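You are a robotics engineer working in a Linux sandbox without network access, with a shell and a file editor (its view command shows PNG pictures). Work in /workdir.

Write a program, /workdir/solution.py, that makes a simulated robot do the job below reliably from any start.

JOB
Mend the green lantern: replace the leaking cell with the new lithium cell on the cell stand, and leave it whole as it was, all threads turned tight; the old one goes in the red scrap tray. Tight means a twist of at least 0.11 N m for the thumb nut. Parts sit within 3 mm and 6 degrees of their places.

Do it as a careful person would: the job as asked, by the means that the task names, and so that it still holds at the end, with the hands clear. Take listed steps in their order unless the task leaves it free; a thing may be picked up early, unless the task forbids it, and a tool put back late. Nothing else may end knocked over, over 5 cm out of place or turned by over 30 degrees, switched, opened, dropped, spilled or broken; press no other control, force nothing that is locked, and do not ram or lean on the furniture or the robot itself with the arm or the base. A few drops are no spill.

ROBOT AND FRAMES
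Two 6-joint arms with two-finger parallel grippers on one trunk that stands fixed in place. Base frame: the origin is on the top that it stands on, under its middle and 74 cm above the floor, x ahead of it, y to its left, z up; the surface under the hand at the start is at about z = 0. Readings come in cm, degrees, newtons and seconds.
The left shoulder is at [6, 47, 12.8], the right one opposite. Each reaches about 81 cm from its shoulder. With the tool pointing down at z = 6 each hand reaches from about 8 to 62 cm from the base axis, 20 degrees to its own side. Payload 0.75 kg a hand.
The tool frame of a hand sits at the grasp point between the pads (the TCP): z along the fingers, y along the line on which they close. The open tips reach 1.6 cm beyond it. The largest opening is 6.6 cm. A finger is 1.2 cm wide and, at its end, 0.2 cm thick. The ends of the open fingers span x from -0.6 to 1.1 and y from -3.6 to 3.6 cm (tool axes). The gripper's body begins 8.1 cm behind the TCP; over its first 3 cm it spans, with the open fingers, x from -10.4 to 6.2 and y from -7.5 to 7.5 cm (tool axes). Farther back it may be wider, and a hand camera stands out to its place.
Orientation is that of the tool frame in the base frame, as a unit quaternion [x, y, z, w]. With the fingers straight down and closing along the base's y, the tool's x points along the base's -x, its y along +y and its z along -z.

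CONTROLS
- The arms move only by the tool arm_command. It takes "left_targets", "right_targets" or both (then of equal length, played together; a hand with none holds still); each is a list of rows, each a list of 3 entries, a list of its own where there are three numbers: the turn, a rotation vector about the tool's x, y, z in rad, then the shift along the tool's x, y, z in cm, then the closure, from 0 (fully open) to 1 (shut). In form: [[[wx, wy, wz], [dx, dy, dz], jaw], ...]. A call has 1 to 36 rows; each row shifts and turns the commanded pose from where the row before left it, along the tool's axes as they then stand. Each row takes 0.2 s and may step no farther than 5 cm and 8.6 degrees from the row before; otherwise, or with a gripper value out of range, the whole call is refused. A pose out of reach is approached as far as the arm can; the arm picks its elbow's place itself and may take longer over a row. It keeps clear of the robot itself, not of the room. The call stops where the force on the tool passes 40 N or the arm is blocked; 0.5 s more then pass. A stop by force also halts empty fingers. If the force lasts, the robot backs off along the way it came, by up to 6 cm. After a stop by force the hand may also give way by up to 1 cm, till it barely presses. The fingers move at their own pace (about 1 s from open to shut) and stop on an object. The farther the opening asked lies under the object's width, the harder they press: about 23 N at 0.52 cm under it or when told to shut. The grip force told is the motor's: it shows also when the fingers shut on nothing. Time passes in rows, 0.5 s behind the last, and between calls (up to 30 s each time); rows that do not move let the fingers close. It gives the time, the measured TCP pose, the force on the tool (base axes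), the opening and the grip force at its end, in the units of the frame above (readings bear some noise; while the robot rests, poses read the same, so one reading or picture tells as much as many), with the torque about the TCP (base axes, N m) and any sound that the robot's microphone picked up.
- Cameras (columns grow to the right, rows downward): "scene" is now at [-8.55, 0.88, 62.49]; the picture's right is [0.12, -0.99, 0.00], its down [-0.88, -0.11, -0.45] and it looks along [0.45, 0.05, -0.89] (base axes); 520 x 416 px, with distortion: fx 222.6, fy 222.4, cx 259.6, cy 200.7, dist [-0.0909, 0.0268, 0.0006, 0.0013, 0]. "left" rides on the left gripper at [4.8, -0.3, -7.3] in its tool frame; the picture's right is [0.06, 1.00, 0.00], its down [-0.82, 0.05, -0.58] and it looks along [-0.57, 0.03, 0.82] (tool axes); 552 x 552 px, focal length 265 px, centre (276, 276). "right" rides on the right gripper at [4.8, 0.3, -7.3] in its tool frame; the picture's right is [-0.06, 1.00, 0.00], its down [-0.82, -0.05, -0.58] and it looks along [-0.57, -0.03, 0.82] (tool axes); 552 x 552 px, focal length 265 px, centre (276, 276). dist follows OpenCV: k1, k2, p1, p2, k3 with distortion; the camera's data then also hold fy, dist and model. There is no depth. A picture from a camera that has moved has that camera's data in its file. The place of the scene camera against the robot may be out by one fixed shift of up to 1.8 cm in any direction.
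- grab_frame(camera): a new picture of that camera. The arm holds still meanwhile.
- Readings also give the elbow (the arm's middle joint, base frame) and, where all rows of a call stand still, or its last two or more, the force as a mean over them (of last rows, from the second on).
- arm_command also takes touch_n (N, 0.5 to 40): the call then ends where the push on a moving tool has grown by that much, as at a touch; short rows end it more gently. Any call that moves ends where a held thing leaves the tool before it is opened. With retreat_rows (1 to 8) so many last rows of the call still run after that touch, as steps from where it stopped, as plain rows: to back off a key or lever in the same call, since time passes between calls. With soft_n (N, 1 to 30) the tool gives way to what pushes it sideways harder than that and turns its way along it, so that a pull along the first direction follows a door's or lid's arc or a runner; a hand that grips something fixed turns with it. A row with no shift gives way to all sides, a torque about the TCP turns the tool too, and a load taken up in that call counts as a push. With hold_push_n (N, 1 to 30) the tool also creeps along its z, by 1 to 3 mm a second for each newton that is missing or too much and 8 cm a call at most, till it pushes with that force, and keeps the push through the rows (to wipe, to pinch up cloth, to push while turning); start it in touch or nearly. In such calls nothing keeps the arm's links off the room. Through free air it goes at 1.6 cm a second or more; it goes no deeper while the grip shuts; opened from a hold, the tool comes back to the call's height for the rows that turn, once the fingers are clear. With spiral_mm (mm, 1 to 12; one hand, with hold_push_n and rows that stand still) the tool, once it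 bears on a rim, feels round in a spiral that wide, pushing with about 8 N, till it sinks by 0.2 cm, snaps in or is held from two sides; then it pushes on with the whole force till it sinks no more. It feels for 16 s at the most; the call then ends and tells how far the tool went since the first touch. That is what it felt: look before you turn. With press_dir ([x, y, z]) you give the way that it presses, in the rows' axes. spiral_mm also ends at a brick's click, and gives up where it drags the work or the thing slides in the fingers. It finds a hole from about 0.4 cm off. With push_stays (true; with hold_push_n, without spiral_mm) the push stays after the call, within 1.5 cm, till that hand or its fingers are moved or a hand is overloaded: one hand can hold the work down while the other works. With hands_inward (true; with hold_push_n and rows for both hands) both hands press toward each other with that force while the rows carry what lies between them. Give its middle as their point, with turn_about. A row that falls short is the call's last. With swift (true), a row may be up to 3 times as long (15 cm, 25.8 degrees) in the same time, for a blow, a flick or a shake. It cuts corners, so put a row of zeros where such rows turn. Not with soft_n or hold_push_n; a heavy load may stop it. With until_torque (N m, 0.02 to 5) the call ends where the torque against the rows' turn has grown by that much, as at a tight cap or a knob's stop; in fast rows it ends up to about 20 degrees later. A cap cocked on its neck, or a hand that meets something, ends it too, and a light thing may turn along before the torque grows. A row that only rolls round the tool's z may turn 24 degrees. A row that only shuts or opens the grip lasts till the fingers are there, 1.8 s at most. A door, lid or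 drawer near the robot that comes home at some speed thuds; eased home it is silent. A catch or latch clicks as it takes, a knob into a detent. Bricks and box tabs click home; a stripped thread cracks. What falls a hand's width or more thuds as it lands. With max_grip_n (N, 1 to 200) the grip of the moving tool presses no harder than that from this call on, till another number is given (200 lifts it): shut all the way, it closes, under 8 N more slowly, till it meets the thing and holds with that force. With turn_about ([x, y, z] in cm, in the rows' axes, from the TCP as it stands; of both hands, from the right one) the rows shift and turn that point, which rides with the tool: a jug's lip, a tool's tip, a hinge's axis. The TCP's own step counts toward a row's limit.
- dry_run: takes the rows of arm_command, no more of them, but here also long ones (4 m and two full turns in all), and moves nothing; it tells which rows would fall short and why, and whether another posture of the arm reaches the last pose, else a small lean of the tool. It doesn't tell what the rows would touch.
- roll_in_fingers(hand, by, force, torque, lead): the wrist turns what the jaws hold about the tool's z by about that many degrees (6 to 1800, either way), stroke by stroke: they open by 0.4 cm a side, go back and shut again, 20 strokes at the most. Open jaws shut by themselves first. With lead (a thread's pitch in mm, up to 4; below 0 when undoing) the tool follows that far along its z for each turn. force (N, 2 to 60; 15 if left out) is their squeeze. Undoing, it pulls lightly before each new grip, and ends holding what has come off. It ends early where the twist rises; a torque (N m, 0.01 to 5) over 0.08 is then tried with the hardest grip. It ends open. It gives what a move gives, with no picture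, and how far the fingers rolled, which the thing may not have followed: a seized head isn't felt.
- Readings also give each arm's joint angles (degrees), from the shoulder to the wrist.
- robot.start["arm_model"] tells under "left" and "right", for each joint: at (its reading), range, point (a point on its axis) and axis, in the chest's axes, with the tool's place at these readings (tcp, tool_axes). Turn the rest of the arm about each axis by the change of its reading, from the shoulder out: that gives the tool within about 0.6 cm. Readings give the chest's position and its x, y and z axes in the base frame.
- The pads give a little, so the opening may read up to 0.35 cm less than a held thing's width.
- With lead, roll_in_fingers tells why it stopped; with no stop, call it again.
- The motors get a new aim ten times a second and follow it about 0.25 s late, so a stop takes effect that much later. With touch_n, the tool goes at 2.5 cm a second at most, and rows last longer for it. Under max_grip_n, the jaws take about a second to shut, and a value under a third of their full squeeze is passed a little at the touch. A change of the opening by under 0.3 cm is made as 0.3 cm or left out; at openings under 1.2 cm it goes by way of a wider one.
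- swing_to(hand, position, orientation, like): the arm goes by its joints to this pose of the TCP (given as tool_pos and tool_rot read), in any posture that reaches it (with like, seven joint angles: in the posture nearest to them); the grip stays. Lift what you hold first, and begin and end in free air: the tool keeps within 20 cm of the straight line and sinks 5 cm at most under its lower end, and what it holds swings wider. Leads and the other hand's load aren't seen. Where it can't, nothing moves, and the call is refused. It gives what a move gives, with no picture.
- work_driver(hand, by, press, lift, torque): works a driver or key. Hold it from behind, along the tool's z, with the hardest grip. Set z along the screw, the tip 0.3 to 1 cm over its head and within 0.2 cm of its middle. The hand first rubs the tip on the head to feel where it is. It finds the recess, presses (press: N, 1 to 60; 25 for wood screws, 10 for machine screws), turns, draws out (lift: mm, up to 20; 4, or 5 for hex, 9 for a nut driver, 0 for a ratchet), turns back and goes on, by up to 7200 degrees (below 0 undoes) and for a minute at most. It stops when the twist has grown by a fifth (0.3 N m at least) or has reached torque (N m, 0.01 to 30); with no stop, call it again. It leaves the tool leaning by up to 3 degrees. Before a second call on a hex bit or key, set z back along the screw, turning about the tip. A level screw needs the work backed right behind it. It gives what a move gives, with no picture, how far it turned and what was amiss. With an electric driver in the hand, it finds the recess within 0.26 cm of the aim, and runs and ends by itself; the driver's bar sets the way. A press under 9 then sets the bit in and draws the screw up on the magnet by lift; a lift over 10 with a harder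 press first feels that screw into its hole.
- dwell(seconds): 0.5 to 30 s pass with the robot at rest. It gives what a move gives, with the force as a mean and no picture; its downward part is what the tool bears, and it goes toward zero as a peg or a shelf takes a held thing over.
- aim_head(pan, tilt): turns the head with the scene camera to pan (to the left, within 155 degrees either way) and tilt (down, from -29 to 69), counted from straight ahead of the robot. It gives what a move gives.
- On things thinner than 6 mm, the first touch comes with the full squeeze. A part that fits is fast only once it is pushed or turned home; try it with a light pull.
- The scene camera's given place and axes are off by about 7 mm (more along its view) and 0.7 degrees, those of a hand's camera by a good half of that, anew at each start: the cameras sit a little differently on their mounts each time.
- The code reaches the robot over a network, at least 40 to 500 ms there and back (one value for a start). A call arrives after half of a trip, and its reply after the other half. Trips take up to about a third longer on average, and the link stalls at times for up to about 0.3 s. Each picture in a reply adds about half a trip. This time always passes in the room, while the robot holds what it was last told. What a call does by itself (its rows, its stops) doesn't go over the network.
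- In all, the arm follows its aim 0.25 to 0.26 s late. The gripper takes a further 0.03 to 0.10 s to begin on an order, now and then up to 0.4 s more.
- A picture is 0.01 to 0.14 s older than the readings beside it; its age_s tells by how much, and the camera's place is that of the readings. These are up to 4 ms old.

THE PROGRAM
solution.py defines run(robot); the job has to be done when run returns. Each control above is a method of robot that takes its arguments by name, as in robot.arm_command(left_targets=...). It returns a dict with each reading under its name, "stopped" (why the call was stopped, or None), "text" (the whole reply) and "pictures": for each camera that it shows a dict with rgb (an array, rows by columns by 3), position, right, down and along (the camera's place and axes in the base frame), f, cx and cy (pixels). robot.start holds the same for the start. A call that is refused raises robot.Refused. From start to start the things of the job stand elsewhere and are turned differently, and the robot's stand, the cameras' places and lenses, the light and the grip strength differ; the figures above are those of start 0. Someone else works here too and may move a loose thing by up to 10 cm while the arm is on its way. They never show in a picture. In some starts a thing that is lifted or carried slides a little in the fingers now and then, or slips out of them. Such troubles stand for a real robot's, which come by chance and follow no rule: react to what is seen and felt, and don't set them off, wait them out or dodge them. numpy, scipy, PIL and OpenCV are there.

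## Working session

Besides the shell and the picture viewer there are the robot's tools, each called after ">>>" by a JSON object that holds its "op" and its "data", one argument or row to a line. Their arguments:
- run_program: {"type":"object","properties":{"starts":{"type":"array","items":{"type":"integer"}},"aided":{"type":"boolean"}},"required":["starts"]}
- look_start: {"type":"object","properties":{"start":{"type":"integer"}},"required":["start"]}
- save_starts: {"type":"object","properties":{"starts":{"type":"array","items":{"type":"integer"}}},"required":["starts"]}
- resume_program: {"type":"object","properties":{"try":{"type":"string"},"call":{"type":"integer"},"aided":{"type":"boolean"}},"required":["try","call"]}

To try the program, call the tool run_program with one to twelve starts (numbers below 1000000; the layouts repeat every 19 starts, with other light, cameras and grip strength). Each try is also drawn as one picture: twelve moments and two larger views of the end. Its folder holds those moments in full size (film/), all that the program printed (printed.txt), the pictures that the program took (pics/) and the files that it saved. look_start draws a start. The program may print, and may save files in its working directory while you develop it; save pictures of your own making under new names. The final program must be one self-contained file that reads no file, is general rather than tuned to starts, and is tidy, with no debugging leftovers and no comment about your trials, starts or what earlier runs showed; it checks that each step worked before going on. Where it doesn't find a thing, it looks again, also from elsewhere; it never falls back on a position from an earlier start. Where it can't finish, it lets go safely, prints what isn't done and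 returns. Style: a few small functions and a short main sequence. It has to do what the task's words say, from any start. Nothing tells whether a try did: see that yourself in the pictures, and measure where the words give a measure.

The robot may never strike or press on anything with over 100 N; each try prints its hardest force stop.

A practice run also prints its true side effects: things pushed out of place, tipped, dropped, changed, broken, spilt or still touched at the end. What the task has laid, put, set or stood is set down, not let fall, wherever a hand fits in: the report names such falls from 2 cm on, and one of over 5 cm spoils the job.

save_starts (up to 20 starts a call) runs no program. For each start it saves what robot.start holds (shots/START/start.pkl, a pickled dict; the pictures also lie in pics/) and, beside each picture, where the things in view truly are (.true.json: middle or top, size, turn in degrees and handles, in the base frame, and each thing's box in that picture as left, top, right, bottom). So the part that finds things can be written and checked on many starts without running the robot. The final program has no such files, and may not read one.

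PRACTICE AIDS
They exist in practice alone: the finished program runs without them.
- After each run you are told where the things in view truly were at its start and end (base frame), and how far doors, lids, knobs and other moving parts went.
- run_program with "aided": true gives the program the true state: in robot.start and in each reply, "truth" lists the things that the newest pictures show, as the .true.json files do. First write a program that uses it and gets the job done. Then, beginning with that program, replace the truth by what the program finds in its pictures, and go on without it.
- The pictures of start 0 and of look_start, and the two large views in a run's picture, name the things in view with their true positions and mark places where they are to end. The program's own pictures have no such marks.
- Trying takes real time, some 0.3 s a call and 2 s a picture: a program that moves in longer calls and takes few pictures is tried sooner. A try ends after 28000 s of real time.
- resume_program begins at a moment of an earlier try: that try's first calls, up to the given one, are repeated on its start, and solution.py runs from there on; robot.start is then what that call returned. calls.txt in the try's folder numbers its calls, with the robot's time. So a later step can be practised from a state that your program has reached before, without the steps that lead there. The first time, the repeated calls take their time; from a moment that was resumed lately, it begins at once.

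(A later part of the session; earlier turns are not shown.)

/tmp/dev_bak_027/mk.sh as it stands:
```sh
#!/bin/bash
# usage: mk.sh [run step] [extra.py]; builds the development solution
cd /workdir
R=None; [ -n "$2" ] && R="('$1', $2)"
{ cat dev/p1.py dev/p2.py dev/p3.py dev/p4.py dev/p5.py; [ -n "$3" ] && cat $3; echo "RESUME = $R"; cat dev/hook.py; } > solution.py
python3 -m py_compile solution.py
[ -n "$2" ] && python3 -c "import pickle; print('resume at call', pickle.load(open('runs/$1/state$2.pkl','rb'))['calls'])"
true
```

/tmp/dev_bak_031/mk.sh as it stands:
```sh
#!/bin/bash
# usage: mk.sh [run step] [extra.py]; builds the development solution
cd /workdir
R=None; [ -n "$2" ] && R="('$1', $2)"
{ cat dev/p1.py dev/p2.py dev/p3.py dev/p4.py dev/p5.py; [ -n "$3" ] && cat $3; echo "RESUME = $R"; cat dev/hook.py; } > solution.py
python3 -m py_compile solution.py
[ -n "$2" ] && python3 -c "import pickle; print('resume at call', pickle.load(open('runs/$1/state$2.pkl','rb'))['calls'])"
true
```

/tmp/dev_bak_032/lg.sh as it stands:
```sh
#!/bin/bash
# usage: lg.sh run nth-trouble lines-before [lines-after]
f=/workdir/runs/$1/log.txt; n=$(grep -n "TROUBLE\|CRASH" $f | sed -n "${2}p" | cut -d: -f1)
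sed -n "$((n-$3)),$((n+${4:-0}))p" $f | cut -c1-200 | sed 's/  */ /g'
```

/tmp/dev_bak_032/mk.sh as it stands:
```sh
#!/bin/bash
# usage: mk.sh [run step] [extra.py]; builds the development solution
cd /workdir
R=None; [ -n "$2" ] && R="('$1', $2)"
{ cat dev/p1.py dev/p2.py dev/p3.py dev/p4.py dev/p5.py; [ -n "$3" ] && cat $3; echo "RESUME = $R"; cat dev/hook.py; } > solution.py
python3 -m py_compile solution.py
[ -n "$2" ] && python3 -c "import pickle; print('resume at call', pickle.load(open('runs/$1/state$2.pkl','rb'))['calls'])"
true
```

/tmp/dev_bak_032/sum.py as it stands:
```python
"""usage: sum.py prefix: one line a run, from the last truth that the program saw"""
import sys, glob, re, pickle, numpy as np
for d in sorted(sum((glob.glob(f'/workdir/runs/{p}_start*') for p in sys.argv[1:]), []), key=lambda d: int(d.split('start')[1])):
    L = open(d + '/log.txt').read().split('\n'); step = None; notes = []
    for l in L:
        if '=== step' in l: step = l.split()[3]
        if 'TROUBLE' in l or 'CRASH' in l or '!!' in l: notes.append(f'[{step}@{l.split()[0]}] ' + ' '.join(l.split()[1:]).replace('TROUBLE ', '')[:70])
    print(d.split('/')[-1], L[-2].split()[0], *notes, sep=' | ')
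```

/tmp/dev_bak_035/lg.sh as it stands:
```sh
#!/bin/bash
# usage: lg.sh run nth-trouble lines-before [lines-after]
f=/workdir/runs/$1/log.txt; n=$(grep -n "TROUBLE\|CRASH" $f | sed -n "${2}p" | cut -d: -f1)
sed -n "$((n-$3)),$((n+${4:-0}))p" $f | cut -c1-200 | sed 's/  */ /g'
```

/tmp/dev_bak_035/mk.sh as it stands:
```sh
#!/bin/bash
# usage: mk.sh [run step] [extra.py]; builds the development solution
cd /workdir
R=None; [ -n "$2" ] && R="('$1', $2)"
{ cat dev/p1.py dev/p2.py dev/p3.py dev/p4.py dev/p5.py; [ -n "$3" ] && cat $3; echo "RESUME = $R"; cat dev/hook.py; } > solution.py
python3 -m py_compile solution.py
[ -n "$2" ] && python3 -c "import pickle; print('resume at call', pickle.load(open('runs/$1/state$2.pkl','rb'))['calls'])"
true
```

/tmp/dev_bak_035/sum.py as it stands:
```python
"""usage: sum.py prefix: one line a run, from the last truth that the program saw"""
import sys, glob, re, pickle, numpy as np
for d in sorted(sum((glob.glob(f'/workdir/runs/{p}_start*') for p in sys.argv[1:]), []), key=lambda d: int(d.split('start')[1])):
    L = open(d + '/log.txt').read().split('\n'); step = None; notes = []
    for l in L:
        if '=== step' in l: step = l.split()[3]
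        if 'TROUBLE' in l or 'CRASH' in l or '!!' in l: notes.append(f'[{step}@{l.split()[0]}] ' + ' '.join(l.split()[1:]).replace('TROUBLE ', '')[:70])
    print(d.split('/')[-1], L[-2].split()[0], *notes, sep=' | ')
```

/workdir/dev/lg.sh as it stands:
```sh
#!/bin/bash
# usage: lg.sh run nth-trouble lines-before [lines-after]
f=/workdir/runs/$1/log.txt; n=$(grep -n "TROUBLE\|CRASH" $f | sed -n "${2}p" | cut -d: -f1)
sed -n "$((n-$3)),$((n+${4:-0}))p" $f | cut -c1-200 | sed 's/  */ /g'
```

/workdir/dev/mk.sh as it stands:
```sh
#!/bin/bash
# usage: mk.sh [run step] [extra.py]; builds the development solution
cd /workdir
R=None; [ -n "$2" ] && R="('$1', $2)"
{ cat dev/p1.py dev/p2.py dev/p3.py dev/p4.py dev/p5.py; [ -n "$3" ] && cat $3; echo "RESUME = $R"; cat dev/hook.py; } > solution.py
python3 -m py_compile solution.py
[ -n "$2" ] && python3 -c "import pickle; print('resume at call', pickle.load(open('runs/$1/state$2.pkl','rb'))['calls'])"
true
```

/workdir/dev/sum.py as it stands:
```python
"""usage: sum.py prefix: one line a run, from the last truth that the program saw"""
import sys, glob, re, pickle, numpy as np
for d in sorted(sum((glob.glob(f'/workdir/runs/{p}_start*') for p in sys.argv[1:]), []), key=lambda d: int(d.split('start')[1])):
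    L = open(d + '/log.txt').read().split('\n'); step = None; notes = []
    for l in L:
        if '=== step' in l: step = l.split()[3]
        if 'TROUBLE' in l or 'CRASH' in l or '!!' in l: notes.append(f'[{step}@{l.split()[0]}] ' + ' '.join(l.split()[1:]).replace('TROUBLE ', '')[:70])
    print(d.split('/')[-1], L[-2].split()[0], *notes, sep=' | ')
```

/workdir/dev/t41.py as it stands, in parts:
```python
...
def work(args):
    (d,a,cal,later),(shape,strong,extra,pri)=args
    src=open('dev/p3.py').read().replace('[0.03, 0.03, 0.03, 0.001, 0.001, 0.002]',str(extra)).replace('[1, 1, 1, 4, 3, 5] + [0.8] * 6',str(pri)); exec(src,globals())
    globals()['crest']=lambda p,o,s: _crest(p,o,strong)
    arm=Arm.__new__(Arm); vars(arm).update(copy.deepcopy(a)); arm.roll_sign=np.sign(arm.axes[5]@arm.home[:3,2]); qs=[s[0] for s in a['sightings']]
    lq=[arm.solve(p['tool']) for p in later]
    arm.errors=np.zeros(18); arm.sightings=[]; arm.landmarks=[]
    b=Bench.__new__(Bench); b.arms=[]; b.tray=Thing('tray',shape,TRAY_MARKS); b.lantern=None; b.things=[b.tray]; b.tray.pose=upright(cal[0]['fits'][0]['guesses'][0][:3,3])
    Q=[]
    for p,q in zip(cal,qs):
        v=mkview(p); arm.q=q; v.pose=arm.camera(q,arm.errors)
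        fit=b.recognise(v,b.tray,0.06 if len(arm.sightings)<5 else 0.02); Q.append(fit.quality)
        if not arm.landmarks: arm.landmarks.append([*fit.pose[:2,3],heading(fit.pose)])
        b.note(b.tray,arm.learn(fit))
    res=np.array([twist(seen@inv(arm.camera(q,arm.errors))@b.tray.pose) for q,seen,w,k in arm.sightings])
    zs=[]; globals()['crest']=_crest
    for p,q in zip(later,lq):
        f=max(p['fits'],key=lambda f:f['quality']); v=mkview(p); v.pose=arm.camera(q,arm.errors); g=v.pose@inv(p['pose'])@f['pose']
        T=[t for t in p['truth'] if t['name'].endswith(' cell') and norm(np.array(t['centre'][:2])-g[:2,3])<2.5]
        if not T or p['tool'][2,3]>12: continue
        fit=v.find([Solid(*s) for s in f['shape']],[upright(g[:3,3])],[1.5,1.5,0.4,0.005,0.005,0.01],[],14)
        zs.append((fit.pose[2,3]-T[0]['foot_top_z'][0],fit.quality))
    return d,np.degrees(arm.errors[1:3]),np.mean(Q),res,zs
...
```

View /tmp/a.png

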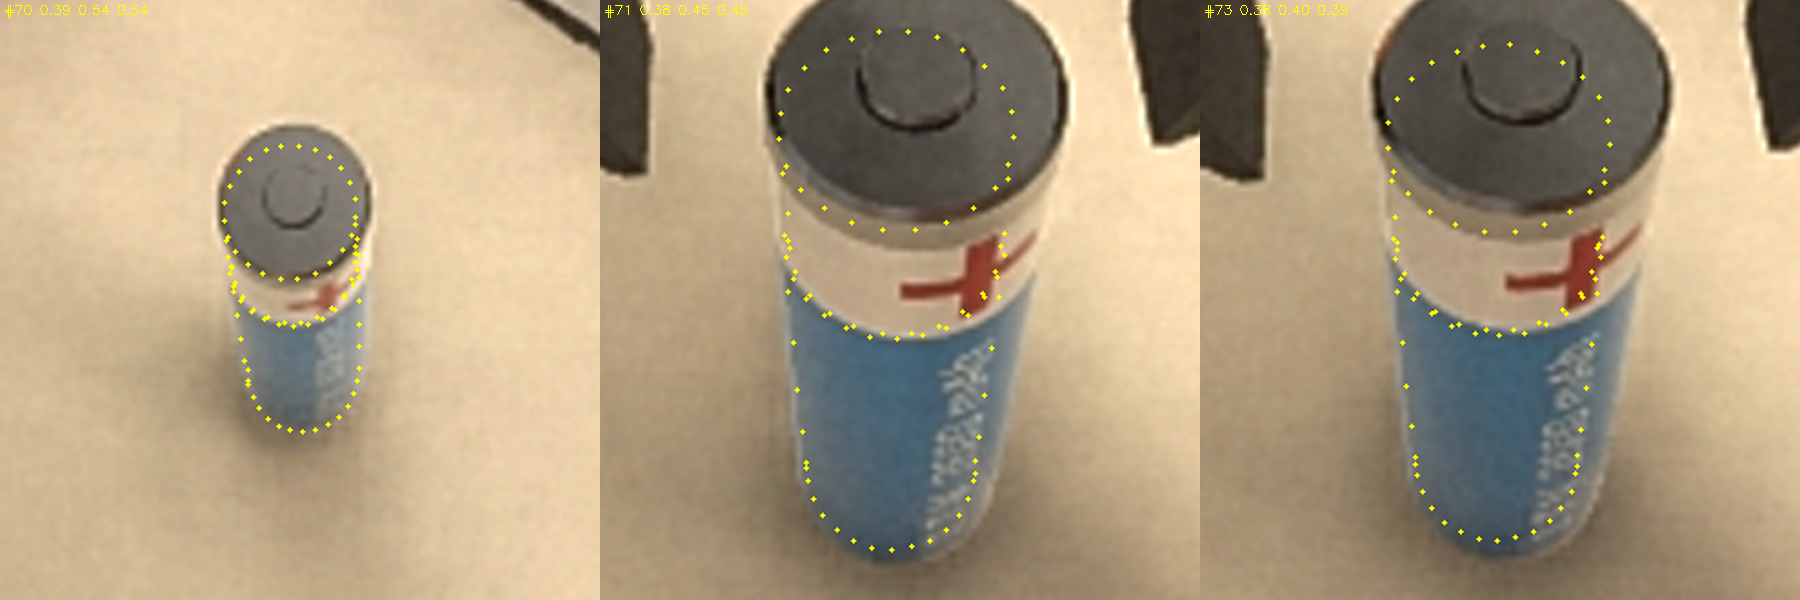

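```bash
cd /workdir && sed -i 's/\[1, 1, 1, 4, 3, 5\] + \[0.8\] \* 6/[1, 0.5, 0.5, 4, 3, 5] + [0.5] * 6/; s/\[1.5,1.5,0.4,0.005/[1.5,1.5,0.6,0.005/' dev/t41.py && time OMP_NUM_THREADS=1 python3 dev/t41.py "TRAY,0.06,[.03,.03,.03,.001,.001,.002],[1,.5,.5,4,3,5]+[.5]*6" "TRAY,0.06,[.03,.03,.03,.001,.001,.002],[1,.3,.3,4,3,5]+[.35]*6"; dev/mk.sh
```

```text
TRAY,0.06,[.03,.03,.03,.001,.001,.002],[1,.5,.5,4,3,5]+[.5]*6 
  offs mean [ 0.14 -0.7 ] sd [0.49 0.69] q 0.92 res [0.07 0.06 0.13] [1.21 0.88 0.29] cell z 0.12 0.37 max 1.43 q 0.74 0.45
TRAY,0.06,[.03,.03,.03,.001,.001,.002],[1,.3,.3,4,3,5]+[.35]*6 
  offs mean [-0.07 -0.35] sd [0.27 0.3 ] q 0.93 res [0.07 0.07 0.13] [1.12 0.92 0.27] cell z 0.15 0.29 max 0.81 q 0.74 0.52
real	1m11.220s
user	2m16.115s
sys	0m0.676s
```

```bash
cd /workdir && sed -i 's/\[1, 0.5, 0.5, 4, 3, 5\] + \[0.5\] \* 6/[1, 0.35, 0.35, 4, 3, 5] + [0.35] * 6/' dev/p3.py && dev/mk.sh && grep -n "0.35, 0.35" solution.py
```

```text
582:        prior = inv(block_diag(np.diag(np.radians([1, 0.35, 0.35, 4, 3, 5] + [0.35] * 6) ** 2), self.mount_doubt,
```

>>> {"op": "run_program", "data": {
  "starts": [70,72,78,79,80,81,82,83,84,85,86,87],
  "aided": true
}}

```text
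start 70: the program ran to its end; ended at 1790 s after 771 calls; force stops 0; side effects: none; picture: runs/036_start70/film.png
truly, at the start (base frame, cm): lantern base middle [30.8, 2.8, 7.6], turned -128.0 degrees; lithium cell middle [44.8, -4.2, 3.3], turned 69.0 degrees; cell cover middle [30.8, 2.8, 5.9], turned -128.0 degrees; reflector disc middle [30.8, 2.8, 8.1], turned -128.0 degrees; diode tower middle [30.8, 2.8, 10.3], turned -128.0 degrees; lantern globe middle [30.8, 2.8, 10.1], turned -128.0 degrees; lantern hood middle [30.8, 2.8, 13.0], turned -128.0 degrees; thumb nut middle [30.8, 2.8, 14.8], turned -128.0 degrees; red scrap tray top [32.5, -30.0, 0.4], turned -90.0 degrees; cell stand middle [32.0, 20.0, 1.0], turned -90.0 degrees; travel adapter middle [45.0, 7.0, 2.3], turned -82.0 degrees; scrap tray middle [32.5, -30.0, 1.4], turned -90.0 degrees; leaflet middle [61.1, -1.0, 13.3], turned -84.0 degrees
truly, at the end (base frame, cm): lantern base middle [30.8, 2.8, 7.6], turned -128.0 degrees; cell cover middle [30.8, 2.8, 5.9], turned -129.0 degrees; reflector disc middle [30.7, 2.9, 8.1], turned -131.0 degrees; lantern globe middle [30.7, 2.9, 10.1], turned -130.0 degrees; lantern hood middle [30.7, 2.9, 13.0], turned -131.0 degrees; thumb nut middle [30.8, 2.8, 14.8], turned -178.0 degrees; leaking cell middle [31.4, -32.8, 3.7], turned 55.0 degrees; red scrap tray top [32.5, -30.0, 0.4], turned -90.0 degrees; light bulb middle [25.0, -53.0, 2.9], turned -8.0 degrees; scrap tray middle [32.5, -30.0, 1.4], turned -90.0 degrees; cell stand middle [32.0, 20.0, 1.0], turned -90.0 degrees
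The lantern is mended.

start 72: the program ran to its end; ended at 1656 s after 734 calls; force stops 0; side effects: none; picture: runs/036_start72/film.png
truly, at the start (base frame, cm): lantern base middle [30.8, 0.0, 7.6], turned -109.0 degrees; lithium cell middle [19.9, 0.9, 3.3], turned -175.0 degrees; cell cover middle [30.8, 0.0, 5.9], turned -109.0 degrees; reflector disc middle [30.8, 0.0, 8.1], turned -109.0 degrees; lantern globe middle [30.8, 0.0, 10.1], turned -109.0 degrees; lantern hood middle [30.8, 0.0, 13.0], turned -109.0 degrees; thumb nut middle [30.8, 0.0, 14.8], turned -109.0 degrees; red scrap tray top [27.5, -35.0, 0.4], turned -90.0 degrees; travel adapter middle [40.0, 2.0, 2.3], turned -82.0 degrees; cell stand middle [27.0, 15.0, 1.0], turned -90.0 degrees; leaflet middle [54.8, -13.1, 13.3], turned -90.0 degrees; scrap tray middle [27.5, -35.0, 1.4], turned -90.0 degrees
truly, at the end (base frame, cm): lantern base middle [30.7, 0.0, 7.6], turned -109.0 degrees; cell cover middle [30.6, 0.0, 5.9], turned -109.0 degrees; reflector disc middle [30.6, 0.0, 8.1], turned -110.0 degrees; lantern globe middle [30.7, 0.0, 10.1], turned -109.0 degrees; lantern hood middle [30.7, 0.0, 13.0], turned -114.0 degrees; thumb nut middle [30.7, 0.0, 14.8], turned 164.0 degrees; leaking cell middle [26.6, -38.1, 3.7], turned 75.0 degrees; red scrap tray top [27.5, -35.0, 0.4], turned -90.0 degrees; scrap tray middle [27.5, -35.0, 1.4], turned -90.0 degrees; light bulb middle [20.0, -58.0, 2.9], turned -8.0 degrees; cell stand middle [27.0, 15.0, 1.0], turned -90.0 degrees; leaflet middle [54.8, -13.1, 13.3], turned -90.0 degrees
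The lantern is mended.

start 78: the program ran to its end; ended at 879 s after 433 calls; force stops 0; side effects: none; picture: runs/036_start78/film.png
truly, at the start (base frame, cm): lantern base middle [32.6, 1.9, 7.6], turned -78.0 degrees; lithium cell middle [28.1, 12.1, 3.3], turned -43.0 degrees; cell cover middle [32.6, 1.9, 5.9], turned -78.0 degrees; reflector disc middle [32.6, 1.9, 8.1], turned -78.0 degrees; diode tower middle [32.6, 1.9, 10.3], turned -78.0 degrees; lantern globe middle [32.6, 1.9, 10.1], turned -78.0 degrees; lantern hood middle [32.6, 1.9, 13.0], turned -78.0 degrees; thumb nut middle [32.6, 1.9, 14.8], turned -78.0 degrees; red scrap tray top [32.5, -25.0, 0.4], turned -90.0 degrees; scrap tray middle [32.5, -25.0, 1.4], turned -90.0 degrees; travel adapter middle [45.0, 12.0, 2.3], turned -82.0 degrees; cell stand middle [32.0, 25.0, 1.0], turned -90.0 degrees; leaflet middle [60.2, -3.1, 13.3], turned -89.0 degrees; light bulb middle [25.0, -48.0, 2.9], turned -8.0 degrees
truly, at the end (base frame, cm): lantern base middle [23.1, 4.3, 7.6], turned -66.0 degrees; lithium cell middle [22.2, 6.2, 3.8], turned -66.0 degrees; lithium cell middle [28.1, 12.1, 3.3], turned -43.0 degrees; cell cover middle [31.3, 38.7, 1.7], turned -18.0 degrees; reflector disc middle [31.3, 38.7, 3.9], turned -18.0 degrees; diode tower middle [31.3, 38.7, 6.1], turned -18.0 degrees; lantern globe middle [31.3, 38.7, 5.9], turned -18.0 degrees; lantern hood middle [31.3, 38.8, 8.8], turned -18.0 degrees; thumb nut middle [17.6, 18.1, 0.8], turned -101.0 degrees; leaking cell middle [31.2, -7.5, 3.3], turned 107.0 degrees; red scrap tray top [32.5, -25.0, 0.4], turned -90.0 degrees; light bulb middle [25.0, -48.0, 2.9], turned -8.0 degrees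; cell stand middle [32.0, 25.0, 1.0], turned -90.0 degrees; scrap tray middle [32.5, -25.0, 1.4], turned -90.0 degrees; travel adapter middle [45.0, 12.0, 2.3], turned -82.0 degrees
Trying to put the leaking cell in the tray: a place is out of reach.
Trying to put the leaking cell in the tray: a place is out of reach.
Trying to put the leaking cell in the tray: a place is out of reach.
Trying to put the leaking cell in the tray: a place is out of reach.
Trying to take the hands away: a place is out of reach.
Trying to take the hands away: a place is out of reach.
Not done: put the leaking cell in the tray; put the new cell in the lantern; put the cover back with all that stands on it; put back what has come off the cover; put the thumb nut on the rod; turn the thumb nut tight; stand the lantern where it was.

start 79: the program ran to its end; ended at 1542 s after 655 calls; force stops 0; side effects: none; picture: runs/036_start79/film.png
truly, at the start (base frame, cm): lantern base middle [20.2, 2.8, 7.6], turned -38.0 degrees; lithium cell middle [16.4, 14.7, 3.3], turned -63.0 degrees; cell cover middle [20.2, 2.8, 5.9], turned -38.0 degrees; reflector disc middle [20.2, 2.8, 8.1], turned -38.0 degrees; lantern globe middle [20.2, 2.8, 10.1], turned -38.0 degrees; lantern hood middle [20.2, 2.8, 13.0], turned -38.0 degrees; thumb nut middle [20.2, 2.8, 14.8], turned -38.0 degrees; red scrap tray top [39.3, -7.2, 0.4], turned -171.0 degrees; cell stand middle [32.0, 20.0, 1.0], turned -90.0 degrees; scrap tray middle [39.3, -7.2, 1.4], turned -171.0 degrees; travel adapter middle [45.0, 7.0, 2.3], turned -82.0 degrees; leaflet middle [60.8, -0.7, 13.3], turned -91.0 degrees
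truly, at the end (base frame, cm): lantern base middle [20.2, 1.7, 7.6], turned -44.0 degrees; cell cover middle [20.3, 1.7, 5.9], turned -43.0 degrees; reflector disc middle [20.3, 1.8, 8.1], turned -42.0 degrees; lantern globe middle [20.3, 1.8, 10.1], turned -43.0 degrees; lantern hood middle [20.2, 1.7, 13.0], turned -42.0 degrees; thumb nut middle [20.2, 1.7, 14.8], turned -116.0 degrees; leaking cell middle [36.3, -8.7, 3.7], turned 114.0 degrees; red scrap tray top [39.3, -7.2, 0.4], turned -171.0 degrees; light bulb middle [25.0, -53.0, 2.9], turned -8.0 degrees; cell stand middle [32.0, 20.0, 1.0], turned -90.0 degrees
The lantern is mended.

start 80: the program ran to its end; ended at 1355 s after 682 calls; force stops 0; side effects: none; picture: runs/036_start80/film.png
truly, at the start (base frame, cm): lantern base middle [31.5, 8.9, 7.6], turned -136.0 degrees; lithium cell middle [29.8, 16.8, 3.3], turned -18.0 degrees; cell cover middle [31.5, 8.9, 5.9], turned -136.0 degrees; reflector disc middle [31.5, 8.9, 8.1], turned -136.0 degrees; diode tower middle [31.5, 8.9, 10.3], turned -136.0 degrees; lantern globe middle [31.5, 8.9, 10.1], turned -136.0 degrees; lantern hood middle [31.5, 8.9, 13.0], turned -136.0 degrees; thumb nut middle [31.5, 8.9, 14.8], turned -136.0 degrees; red scrap tray top [32.5, -25.0, 0.4], turned -90.0 degrees; cell stand middle [32.0, 25.0, 1.0], turned -90.0 degrees; travel adapter middle [45.0, 12.0, 2.3], turned -82.0 degrees; scrap tray middle [32.5, -25.0, 1.4], turned -90.0 degrees; leaflet middle [59.0, -5.3, 13.3], turned -92.0 degrees
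truly, at the end (base frame, cm): lantern base middle [31.4, 9.0, 7.6], turned -137.0 degrees; cell cover middle [31.4, 8.9, 5.9], turned -137.0 degrees; reflector disc middle [31.3, 8.9, 8.1], turned -133.0 degrees; lantern globe middle [31.4, 9.0, 10.1], turned -136.0 degrees; lantern hood middle [31.4, 9.0, 13.0], turned -137.0 degrees; thumb nut middle [31.4, 9.0, 14.8], turned 97.0 degrees; leaking cell middle [31.6, -28.0, 3.7], turned 76.0 degrees; red scrap tray top [32.5, -25.0, 0.4], turned -90.0 degrees; light bulb middle [25.0, -48.0, 2.9], turned -8.0 degrees; cell stand middle [32.0, 25.0, 1.0], turned -90.0 degrees; scrap tray middle [32.5, -25.0, 1.4], turned -90.0 degrees; travel adapter middle [45.0, 12.0, 2.3], turned -82.0 degrees
The lantern is mended.

start 81: the program ran to its end; ended at 1245 s after 631 calls; force stops 0; side effects: none; picture: runs/036_start81/film.png
truly, at the start (base frame, cm): lantern base middle [26.3, -6.7, 7.6], turned -95.0 degrees; lithium cell middle [34.4, -13.9, 3.3], turned 84.0 degrees; cell cover middle [26.3, -6.7, 5.9], turned -95.0 degrees; reflector disc middle [26.3, -6.7, 8.1], turned -95.0 degrees; diode tower middle [26.3, -6.7, 10.3], turned -95.0 degrees; lantern globe middle [26.3, -6.7, 10.1], turned -95.0 degrees; lantern hood middle [26.3, -6.7, 13.0], turned -95.0 degrees; thumb nut middle [26.3, -6.7, 14.8], turned -95.0 degrees; red scrap tray top [32.5, -30.0, 0.4], turned -90.0 degrees; scrap tray middle [32.5, -30.0, 1.4], turned -90.0 degrees; travel adapter middle [45.0, 7.0, 2.3], turned -82.0 degrees; cell stand middle [32.0, 20.0, 1.0], turned -90.0 degrees; light bulb middle [25.0, -53.0, 2.9], turned -8.0 degrees; leaflet middle [60.9, -3.7, 13.3], turned -95.0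 degrees
truly, at the end (base frame, cm): lantern base middle [26.3, -6.7, 7.6], turned -95.0 degrees; lithium cell middle [26.1, -8.8, 3.8], turned 143.0 degrees; cell cover middle [26.2, -6.7, 5.9], turned -95.0 degrees; reflector disc middle [26.3, -6.7, 8.1], turned -96.0 degrees; lantern globe middle [26.2, -6.9, 10.1], turned -95.0 degrees; lantern hood middle [26.3, -6.7, 13.0], turned -95.0 degrees; thumb nut middle [26.3, -6.7, 14.8], turned 91.0 degrees; leaking cell middle [31.6, -33.0, 3.7], turned -152.0 degrees; red scrap tray top [32.5, -30.0, 0.4], turned -90.0 degrees; light bulb middle [25.0, -53.0, 2.9], turned -8.0 degrees; scrap tray middle [32.5, -30.0, 1.4], turned -90.0 degrees; cell stand middle [32.0, 20.0, 1.0], turned -90.0 degrees
The lantern is mended.

start 82: the program ran to its end; ended at 1359 s after 682 calls; force stops 0; side effects: none; picture: runs/036_start82/film.png
truly, at the start (base frame, cm): lantern base middle [11.5, 18.7, 7.6], turned -147.0 degrees; lithium cell middle [31.0, 23.3, 3.3], turned -91.0 degrees; cell cover middle [11.5, 18.7, 5.9], turned -147.0 degrees; reflector disc middle [11.5, 18.7, 8.1], turned -147.0 degrees; lantern globe middle [11.5, 18.7, 10.1], turned -147.0 degrees; lantern hood middle [11.5, 18.7, 13.0], turned -147.0 degrees; thumb nut middle [11.5, 18.7, 14.8], turned -147.0 degrees; red scrap tray top [35.0, -5.0, 0.4], turned 131.0 degrees; light bulb middle [25.0, -48.0, 2.9], turned -8.0 degrees; cell stand middle [29.4, 27.4, 1.0], turned -125.0 degrees
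truly, at the end (base frame, cm): lantern base middle [11.6, 18.7, 7.6], turned -147.0 degrees; cell cover middle [11.5, 18.7, 5.9], turned -147.0 degrees; reflector disc middle [11.5, 18.7, 8.1], turned -147.0 degrees; lantern globe middle [11.6, 18.7, 10.1], turned -147.0 degrees; lantern hood middle [11.5, 18.7, 13.0], turned -147.0 degrees; thumb nut middle [11.6, 18.7, 14.8], turned 177.0 degrees; leaking cell middle [36.1, -7.9, 3.7], turned 104.0 degrees; red scrap tray top [35.0, -5.0, 0.4], turned 131.0 degrees; light bulb middle [25.0, -48.0, 2.9], turned -8.0 degrees; cell stand middle [29.4, 27.4, 1.0], turned -125.0 degrees; travel adapter middle [45.0, 12.0, 2.3], turned -82.0 degrees
The lantern is mended.

start 83: the program ran to its end; ended at 1650 s after 702 calls; force stops 0; side effects: none; picture: runs/036_start83/film.png
truly, at the start (base frame, cm): lantern base middle [16.7, 0.4, 7.6], turned -174.0 degrees; lithium cell middle [38.0, 9.0, 3.3], turned -138.0 degrees; cell cover middle [16.7, 0.4, 5.9], turned -174.0 degrees; reflector disc middle [16.7, 0.4, 8.1], turned -174.0 degrees; lantern globe middle [16.7, 0.4, 10.1], turned -174.0 degrees; lantern hood middle [16.7, 0.4, 13.0], turned -174.0 degrees; thumb nut middle [16.7, 0.4, 14.8], turned -174.0 degrees; red scrap tray top [32.9, -15.6, 0.4], turned 141.0 degrees; scrap tray middle [32.9, -15.6, 1.4], turned 141.0 degrees; cell stand middle [32.0, 15.0, 1.0], turned -90.0 degrees; leaflet middle [60.1, -12.6, 13.3], turned -91.0 degrees; travel adapter middle [45.0, 2.0, 2.3], turned -82.0 degrees
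truly, at the end (base frame, cm): lantern base middle [17.4, 1.1, 7.6], turned -179.0 degrees; cell cover middle [17.4, 1.2, 5.9], turned -179.0 degrees; reflector disc middle [17.5, 1.2, 8.1], turned 180.0 degrees; lantern globe middle [17.4, 1.2, 10.1], turned -180.0 degrees; lantern hood middle [17.4, 1.2, 13.0], turned 180.0 degrees; thumb nut middle [17.4, 1.1, 14.8], turned 92.0 degrees; leaking cell middle [31.3, -15.2, 3.7], turned 105.0 degrees; red scrap tray top [32.9, -15.6, 0.4], turned 141.0 degrees; light bulb middle [25.0, -58.0, 2.9], turned -8.0 degrees; scrap tray middle [32.9, -15.6, 1.4], turned 141.0 degrees; cell stand middle [32.0, 15.0, 1.0], turned -90.0 degrees
The lantern is mended.

start 84: the program ran to its end; ended at 675 s after 318 calls; force stops 0; side effects: ln worn was dropped, not set down; leaking cell was let fall 9 cm into its place; picture: runs/036_start84/film.png
truly, at the start (base frame, cm): lantern base middle [26.8, -6.0, 7.6], turned -148.0 degrees; lithium cell middle [46.1, 6.7, 3.3], turned -128.0 degrees; cell cover middle [26.8, -6.0, 5.9], turned -148.0 degrees; reflector disc middle [26.8, -6.0, 8.1], turned -148.0 degrees; lantern globe middle [26.8, -6.0, 10.1], turned -148.0 degrees; lantern hood middle [26.8, -6.0, 13.0], turned -148.0 degrees; thumb nut middle [26.8, -6.0, 14.8], turned -148.0 degrees; red scrap tray top [32.5, -25.0, 0.4], turned -90.0 degrees; scrap tray middle [32.5, -25.0, 1.4], turned -90.0 degrees; travel adapter middle [45.0, 12.0, 2.3], turned -82.0 degrees; cell stand middle [32.0, 25.0, 1.0], turned -90.0 degrees; leaflet middle [61.4, 3.5, 13.3], turned -91.0 degrees; light bulb middle [25.0, -48.0, 2.9], turned -8.0 degrees
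truly, at the end (base frame, cm): lantern base middle [27.0, -6.0, 7.6], turned -146.0 degrees; lithium cell middle [28.8, -4.8, 3.8], turned -146.0 degrees; lithium cell middle [46.1, 6.7, 3.3], turned -128.0 degrees; cell cover middle [13.8, -11.7, 1.7], turned -103.0 degrees; reflector disc middle [13.4, -11.7, 3.9], turned -101.0 degrees; lantern globe middle [13.5, -11.7, 5.9], turned -103.0 degrees; lantern hood middle [13.5, -11.7, 8.8], turned -103.0 degrees; thumb nut middle [20.1, -19.0, 0.8], turned 175.0 degrees; leaking cell middle [17.6, -15.5, 0.9], turned -23.0 degrees; red scrap tray top [32.5, -25.0, 0.4], turned -90.0 degrees; light bulb middle [25.0, -48.0, 2.9], turned -8.0 degrees; cell stand middle [32.0, 25.0, 1.0], turned -90.0 degrees; scrap tray middle [32.5, -25.0, 1.4], turned -90.0 degrees; travel adapter middle [45.0, 12.0, 2.3], turned -82.0 degrees
Trying to put the leaking cell in the tray: the leaking cell has slipped from the fingers.
Trying to put the leaking cell in the tray: the leaking cell has moved.
Trying to put the leaking cell in the tray: the leaking cell has moved.
Trying to put the leaking cell in the tray: the leaking cell has moved.
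Not done: put the leaking cell in the tray; put the new cell in the lantern; put the cover back with all that stands on it; put back what has come off the cover; put the thumb nut on the rod; turn the thumb nut tight; stand the lantern where it was.

start 85: the program ran to its end; ended at 1616 s after 768 calls; force stops 0; side effects: none; picture: runs/036_start85/film.png
truly, at the start (base frame, cm): lantern base middle [38.0, 0.8, 7.6], turned -23.0 degrees; lithium cell middle [25.7, 10.4, 3.3], turned -54.0 degrees; cell cover middle [38.0, 0.8, 5.9], turned -23.0 degrees; reflector disc middle [38.0, 0.8, 8.1], turned -23.0 degrees; diode tower middle [38.0, 0.8, 10.3], turned -23.0 degrees; lantern globe middle [38.0, 0.8, 10.1], turned -23.0 degrees; lantern hood middle [38.0, 0.8, 13.0], turned -23.0 degrees; thumb nut middle [38.0, 0.8, 14.8], turned -23.0 degrees; red scrap tray top [32.5, -20.0, 0.4], turned -90.0 degrees; scrap tray middle [32.5, -20.0, 1.4], turned -90.0 degrees; travel adapter middle [45.0, 17.0, 2.3], turned -82.0 degrees; cell stand middle [32.0, 30.0, 1.0], turned -90.0 degrees; leaflet middle [59.5, 10.8, 13.3], turned -88.0 degrees; light bulb middle [25.0, -43.0, 2.9], turned -8.0 degrees
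truly, at the end (base frame, cm): lantern base middle [38.1, 0.9, 7.6], turned -24.0 degrees; cell cover middle [38.1, 0.9, 5.9], turned -24.0 degrees; reflector disc middle [38.1, 0.9, 8.1], turned -28.0 degrees; lantern globe middle [38.1, 1.0, 10.1], turned -24.0 degrees; lantern hood middle [38.0, 0.9, 13.0], turned -25.0 degrees; thumb nut middle [38.1, 0.9, 14.8], turned -93.0 degrees; leaking cell middle [32.1, -22.9, 3.7], turned 91.0 degrees; red scrap tray top [32.5, -20.0, 0.4], turned -90.0 degrees; light bulb middle [25.0, -43.0, 2.9], turned -8.0 degrees; cell stand middle [32.0, 30.0, 1.0], turned -90.0 degrees; scrap tray middle [32.5, -20.0, 1.4], turned -90.0 degrees; travel adapter middle [45.0, 17.0, 2.3], turned -82.0 degrees
The lantern is mended.

start 86: the program ran to its end; ended at 2445 s after 1127 calls; force stops 0; side effects: none; picture: runs/036_start86/film.png
truly, at the start (base frame, cm): lantern base middle [35.9, 13.0, 7.6], turned -105.0 degrees; lithium cell middle [31.6, 21.4, 3.3], turned -51.0 degrees; cell cover middle [35.9, 13.0, 5.9], turned -105.0 degrees; reflector disc middle [35.9, 13.0, 8.1], turned -105.0 degrees; diode tower middle [35.9, 13.0, 10.3], turned -105.0 degrees; lantern globe middle [35.9, 13.0, 10.1], turned -105.0 degrees; lantern hood middle [35.9, 13.0, 13.0], turned -105.0 degrees; thumb nut middle [35.9, 13.0, 14.8], turned -105.0 degrees; red scrap tray top [36.3, -0.5, 0.4], turned 5.0 degrees; cell stand middle [32.0, 30.0, 1.0], turned -90.0 degrees; light bulb middle [25.0, -43.0, 2.9], turned -8.0 degrees; travel adapter middle [45.0, 17.0, 2.3], turned -82.0 degrees; scrap tray middle [36.3, -0.5, 1.4], turned 5.0 degrees
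truly, at the end (base frame, cm): lantern base middle [36.9, 12.3, 7.6], turned -111.0 degrees; cell cover middle [37.0, 12.3, 5.9], turned -111.0 degrees; reflector disc middle [37.0, 12.3, 8.1], turned -50.0 degrees; lantern globe middle [37.1, 12.2, 10.1], turned -57.0 degrees; lantern hood middle [37.0, 12.3, 13.0], turned -56.0 degrees; thumb nut middle [36.9, 12.3, 14.8], turned 171.0 degrees; leaking cell middle [33.4, 0.1, 3.7], turned 121.0 degrees; light bulb middle [25.0, -43.0, 2.9], turned -8.0 degrees; cell stand middle [32.0, 30.0, 1.0], turned -90.0 degrees; travel adapter middle [45.0, 17.0, 2.3], turned -82.0 degrees
Trying to put the cover back with all that stands on it: the cover has slipped from the fingers.
The lantern is mended.

start 87: the program ran to its end; ended at 1501 s after 786 calls; force stops 0; side effects: none; picture: runs/036_start87/film.png
truly, at the start (base frame, cm): lantern base middle [31.9, 3.2, 7.6], turned -103.0 degrees; lithium cell middle [19.8, 1.7, 3.3], turned -132.0 degrees; cell cover middle [31.9, 3.2, 5.9], turned -103.0 degrees; reflector disc middle [31.9, 3.2, 8.1], turned -103.0 degrees; diode tower middle [31.9, 3.2, 10.3], turned -103.0 degrees; lantern globe middle [31.9, 3.2, 10.1], turned -103.0 degrees; lantern hood middle [31.9, 3.2, 13.0], turned -103.0 degrees; thumb nut middle [31.9, 3.2, 14.8], turned -103.0 degrees; red scrap tray top [32.5, -25.0, 0.4], turned -90.0 degrees; scrap tray middle [32.5, -25.0, 1.4], turned -90.0 degrees; cell stand middle [32.0, 25.0, 1.0], turned -90.0 degrees; travel adapter middle [45.0, 12.0, 2.3], turned -82.0 degrees; leaflet middle [58.9, 1.3, 13.3], turned -91.0 degrees; light bulb middle [25.0, -48.0, 2.9], turned -8.0 degrees
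truly, at the end (base frame, cm): lantern base middle [31.9, 3.2, 7.6], turned -104.0 degrees; cell cover middle [32.0, 3.1, 5.9], turned -104.0 degrees; reflector disc middle [31.9, 3.1, 8.1], turned -104.0 degrees; lantern globe middle [32.0, 3.1, 10.1], turned -104.0 degrees; lantern hood middle [31.9, 3.1, 13.0], turned -106.0 degrees; thumb nut middle [31.9, 3.2, 14.8], turned 74.0 degrees; leaking cell middle [31.5, -27.8, 3.7], turned 63.0 degrees; red scrap tray top [32.5, -25.0, 0.4], turned -90.0 degrees; light bulb middle [25.0, -48.0, 2.9], turned -8.0 degrees; scrap tray middle [32.5, -25.0, 1.4], turned -90.0 degrees; cell stand middle [32.0, 25.0, 1.0], turned -90.0 degrees; travel adapter middle [45.0, 12.0, 2.3], turned -82.0 degrees
Trying to put the thumb nut on the rod: the thumb nut has moved.
The lantern is mended.
```

```bash
cd /workdir && python3 dev/sum.py 036 | cut -c1-330; echo; dev/lg.sh 036_start78 1 32 14
```

```text
036_start70 | 771
036_start72 | 734
036_start78 | 433 | [5@381] a place is out of reach | [5@385] a place is out of reach | [5@389] a place is out of reach | [5@393] a place is out of reach | [5@397] a place is out of reach | [5@401] a place is out of reach
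036_start79 | 655
036_start80 | 682
036_start81 | 631
036_start82 | 682
036_start83 | 702
036_start84 | 318 | [5@247] !! arm_command stopped in row 13 (right hand): the held thing left the | [5@247] the leaking cell has slipped from the fingers | [5@253] the leaking cell has slipped from the fingers | [5@278] the leaking cell has moved | [5@295] the leaking cell has moved | [5@312] the leaking cell has moved
036_start85 | 768
036_start86 | 1127 | [7@363] the cover has slipped from the fingers | [7@367] the cover has slipped from the fingers
036_start87 | 786 | [9@581] the thumb nut has moved

 348 fit #57 n1 q 0.89 [ 33.24 -24.49 -0.27] d [ 0.2 0.13 -0.27] yaw 90.71 lean 0.88
 349 r move [ 32.19 -26.15 20. ] err [-0. -0.09 -0.03] [ 0.1 0. -0.1] F [-0.2, -1.9, -1.7] w 6.59
 351 fit #58 n1 q 0.96 [ 33.12 -24.45 -0.01] d [-0.08 -0.02 -0.01] yaw 90.76 lean 1.5
 352 r move [ 35.19 -30.12 20. ] err [0.07 0.04 0.1 ] [ 0. 0.1 -0.3] F [1.8, 0.3, 0.2] w 6.59
 354 fit #59 n1 q 0.94 [ 32.96 -24.34 -0.28] d [-0.22 0.13 -0.28] yaw 90.13 lean 1.65
 355 r move [ 34.43 -28.19 23. ] err [-0.04 -0.04 -0.04] [-0.1 -0. 0.2] F [-0.8, -1.5, -1.8] w 6.59
 357 fit #60 n1 q 0.86 [ 33.05 -24.46 0.1 ] d [-0.02 -0.04 0.1 ] yaw 90.63 lean 0.33
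 357 calibrated right [-0. 0.08 -0.36 0.66 -1.45 -0.11 -0.13 -0.03 0.11 0.44 -0.51 -0.09] [ 33.07 -24.41 0. ] 90.46 true [32.5, -25.0] z0.0 yaw -90.0 tilt 0
 358 r move [ 33.07 -24.41 19.5 ] err [ 0.05 0.02 -0.01] [-0.1 0.1 0.2] F [0.4, 0.7, 0.1] w 6.59
 360 fit #61 n1 q 0.95 [ 33.03 -24.5 0.03] d [-0.04 -0.09 0.03] yaw 90.48 lean 0.09
 360 measure tray True [ 33.03 -24.5 0. ] 90.48 None proud 0.03 true [32.5, -25.0] z0.0 yaw -90.0 tilt 0
 361 r grip 6.6 -> 6.59 0.1 [ 33.1 -24.39 19.5 ]
 362 r move [36.63 5.16 19.5 ] err [-0.03 0.15 -0.32] [ 0. 0.5 -0.3] F [4.2, 6.6, 1.8] w 6.59
 364 fit #62 n2 q 0.66 [37.35 6.59 0.02] d [0.22 0.58 0.02] yaw -52.63 lean 0.05
 364 fit #62 n2 wide q 0.66 [37.39 6.67 -0.1 ] d [ 0.26 0.65 -0.1 ] yaw -52.63 lean 0.12
 364 measure leaking cell True [37.35 6.59 0. ] -52.63 None proud 0.02 true [37.0, 5.9] z0.0 yaw 108.0 tilt 0
 365 r move [36.57 5.31 19.5 ] err [ 0.01 -0.03 0.13] [ 0.1 -0.1 0.1] F [-3.7, -5.5, -3.8] w 6.59
 366 r move [35.84 4.01 19.5 ] err [-0. 0.04 0.3 ] [-0. -0.2 -0.2] F [4.2, 4.2, 2.4] w 6.59
 367 r move [37.36 6.6 9.53] err [ 0.03 0.05 -0.11] [0.1 0.1 0.2] F [2.9, 5.5, 1.7] w 6.59
 368 r grip 3.3 -> 3.3 0.0 [37.35 6.64 9.34]
 370 fit #63 n2 q 0.78 [37.33 6.55 0.03] d [-0.03 -0.04 0.03] yaw -52.63 lean 0.11
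 370 measure leaking cell True [37.33 6.54 0. ] -52.63 None proud 0.03 true [37.0, 5.9] z0.0 yaw 108.0 tilt 0
 371 r move [37.33 6.55 9.53] err [-0.05 -0. -0.48] [0.1 0.5 0.1] F [-2.4, -4.0, -1.5] w 3.3
 372 r move [37.33 6.55 9.53] err [-0. 0.04 -0.53] [-0.2 0.3 -0.3] F [4.6, 7.6, 0.0] w 3.3
 373 r move [37.33 6.55 9.53] err [ 0.06 -0.1 -0.55] [0.2 0.4 0.1] F [5.2, 7.7, 1.4] w 3.3
 374 r move [37.33 6.55 9.53] err [-0.02 0.02 0.23] [-0. -0.2 -0.1] F [4.1, 6.8, 1.5] w 3.3
 375 r move [37.33 6.55 6.63] err [0.05 0.02 0.47] [ 0.1 -0.2 -0.1] F [-3.5, -4.1, -1.0] w 3.3
 376 r move [37.33 6.55 6.63] err [-0.11 -0.15 -0.29] [-0. 0.4 -0.1] F [1.2, 2.0, -0.6] w 3.3
 377 r move [37.33 6.55 6.63] err [-0.02 0. 0.18] [-0. 0. -0.1] F [1.2, 2.1, 0.1] w 3.3
 378 r grip 0 -> 1.63 33.6 [37.34 6.6 6.83]
 379 r move [37.33 6.55 8.63] err [ 0.06 0.02 -0.04] [ 0.1 -0.1 -0.1] F [2.0, 4.0, -0.4] w 1.63
 381 hold leaking cell [ 0.32 -0.01 0.98] axis [-15.01 0.12] true [37.0, 5.9] z1.8 yaw 108.0 tilt 1 est [37.37 6.5 5.08] z 1.85 w 1.63
 381 TROUBLE a place is out of reach
 382 l grip 4.84 -> 4.83 0.0 [31.87 47.08 24.89]
 383 l move [31.87 47.08 24.89] err [ 0.01 -0.01 -0.01] [ 0.3 -0.1 0. ] F [2.0, -1.1, 1.1] w 4.83
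 385 hold leaking cell [ 0.32 -0.01 0.98] axis [-15.01 0.12] true [37.0, 5.9] z1.8 yaw 108.0 tilt 1 est [37.36 6.48 5.09] z 1.86 w 1.63
 385 TROUBLE a place is out of reach
 386 l grip 6.33 -> 6.34 0.0 [31.86 47.08 24.86]
 387 l move [31.86 47.08 24.86] err [-0. 0.01 -0.01] [-0. 0. -0.] F [1.2, -0.2, 0.3] w 6.34
 389 hold leaking cell [ 0.32 -0.01 0.98] axis [-15.01 0.12] true [37.0, 5.8] z1.8 yaw 108.0 tilt 1 est [37.35 6.47 5.1 ] z 1.88 w 1.63
 389 TROUBLE a place is out of reach
 390 l grip 7.84 -> 6.34 0.0 [31.86 47.09 24.84]
 391 l move [31.86 47.09 24.84] err [-0.03 0.02 0.01] [-0. -0. -0.] F [1.1, -1.8, 1.2] w 6.34
 393 hold leaking cell [ 0.32 -0.01 0.98] axis [-15.01 0.12] true [37.0, 5.8] z1.8 yaw 108.0 tilt 1 est [37.35 6.45 5.13] z 1.9 w 1.63
 393 TROUBLE a place is out of reach
 394 l grip 7.84 -> 6.34 0.0 [31.82 47.1 24.85]
 395 l move [31.82 47.1 24.85] err [ 0. -0. -0.] [-0. -0.1 0. ] F [1.3, -0.3, 1.0] w 6.34
```

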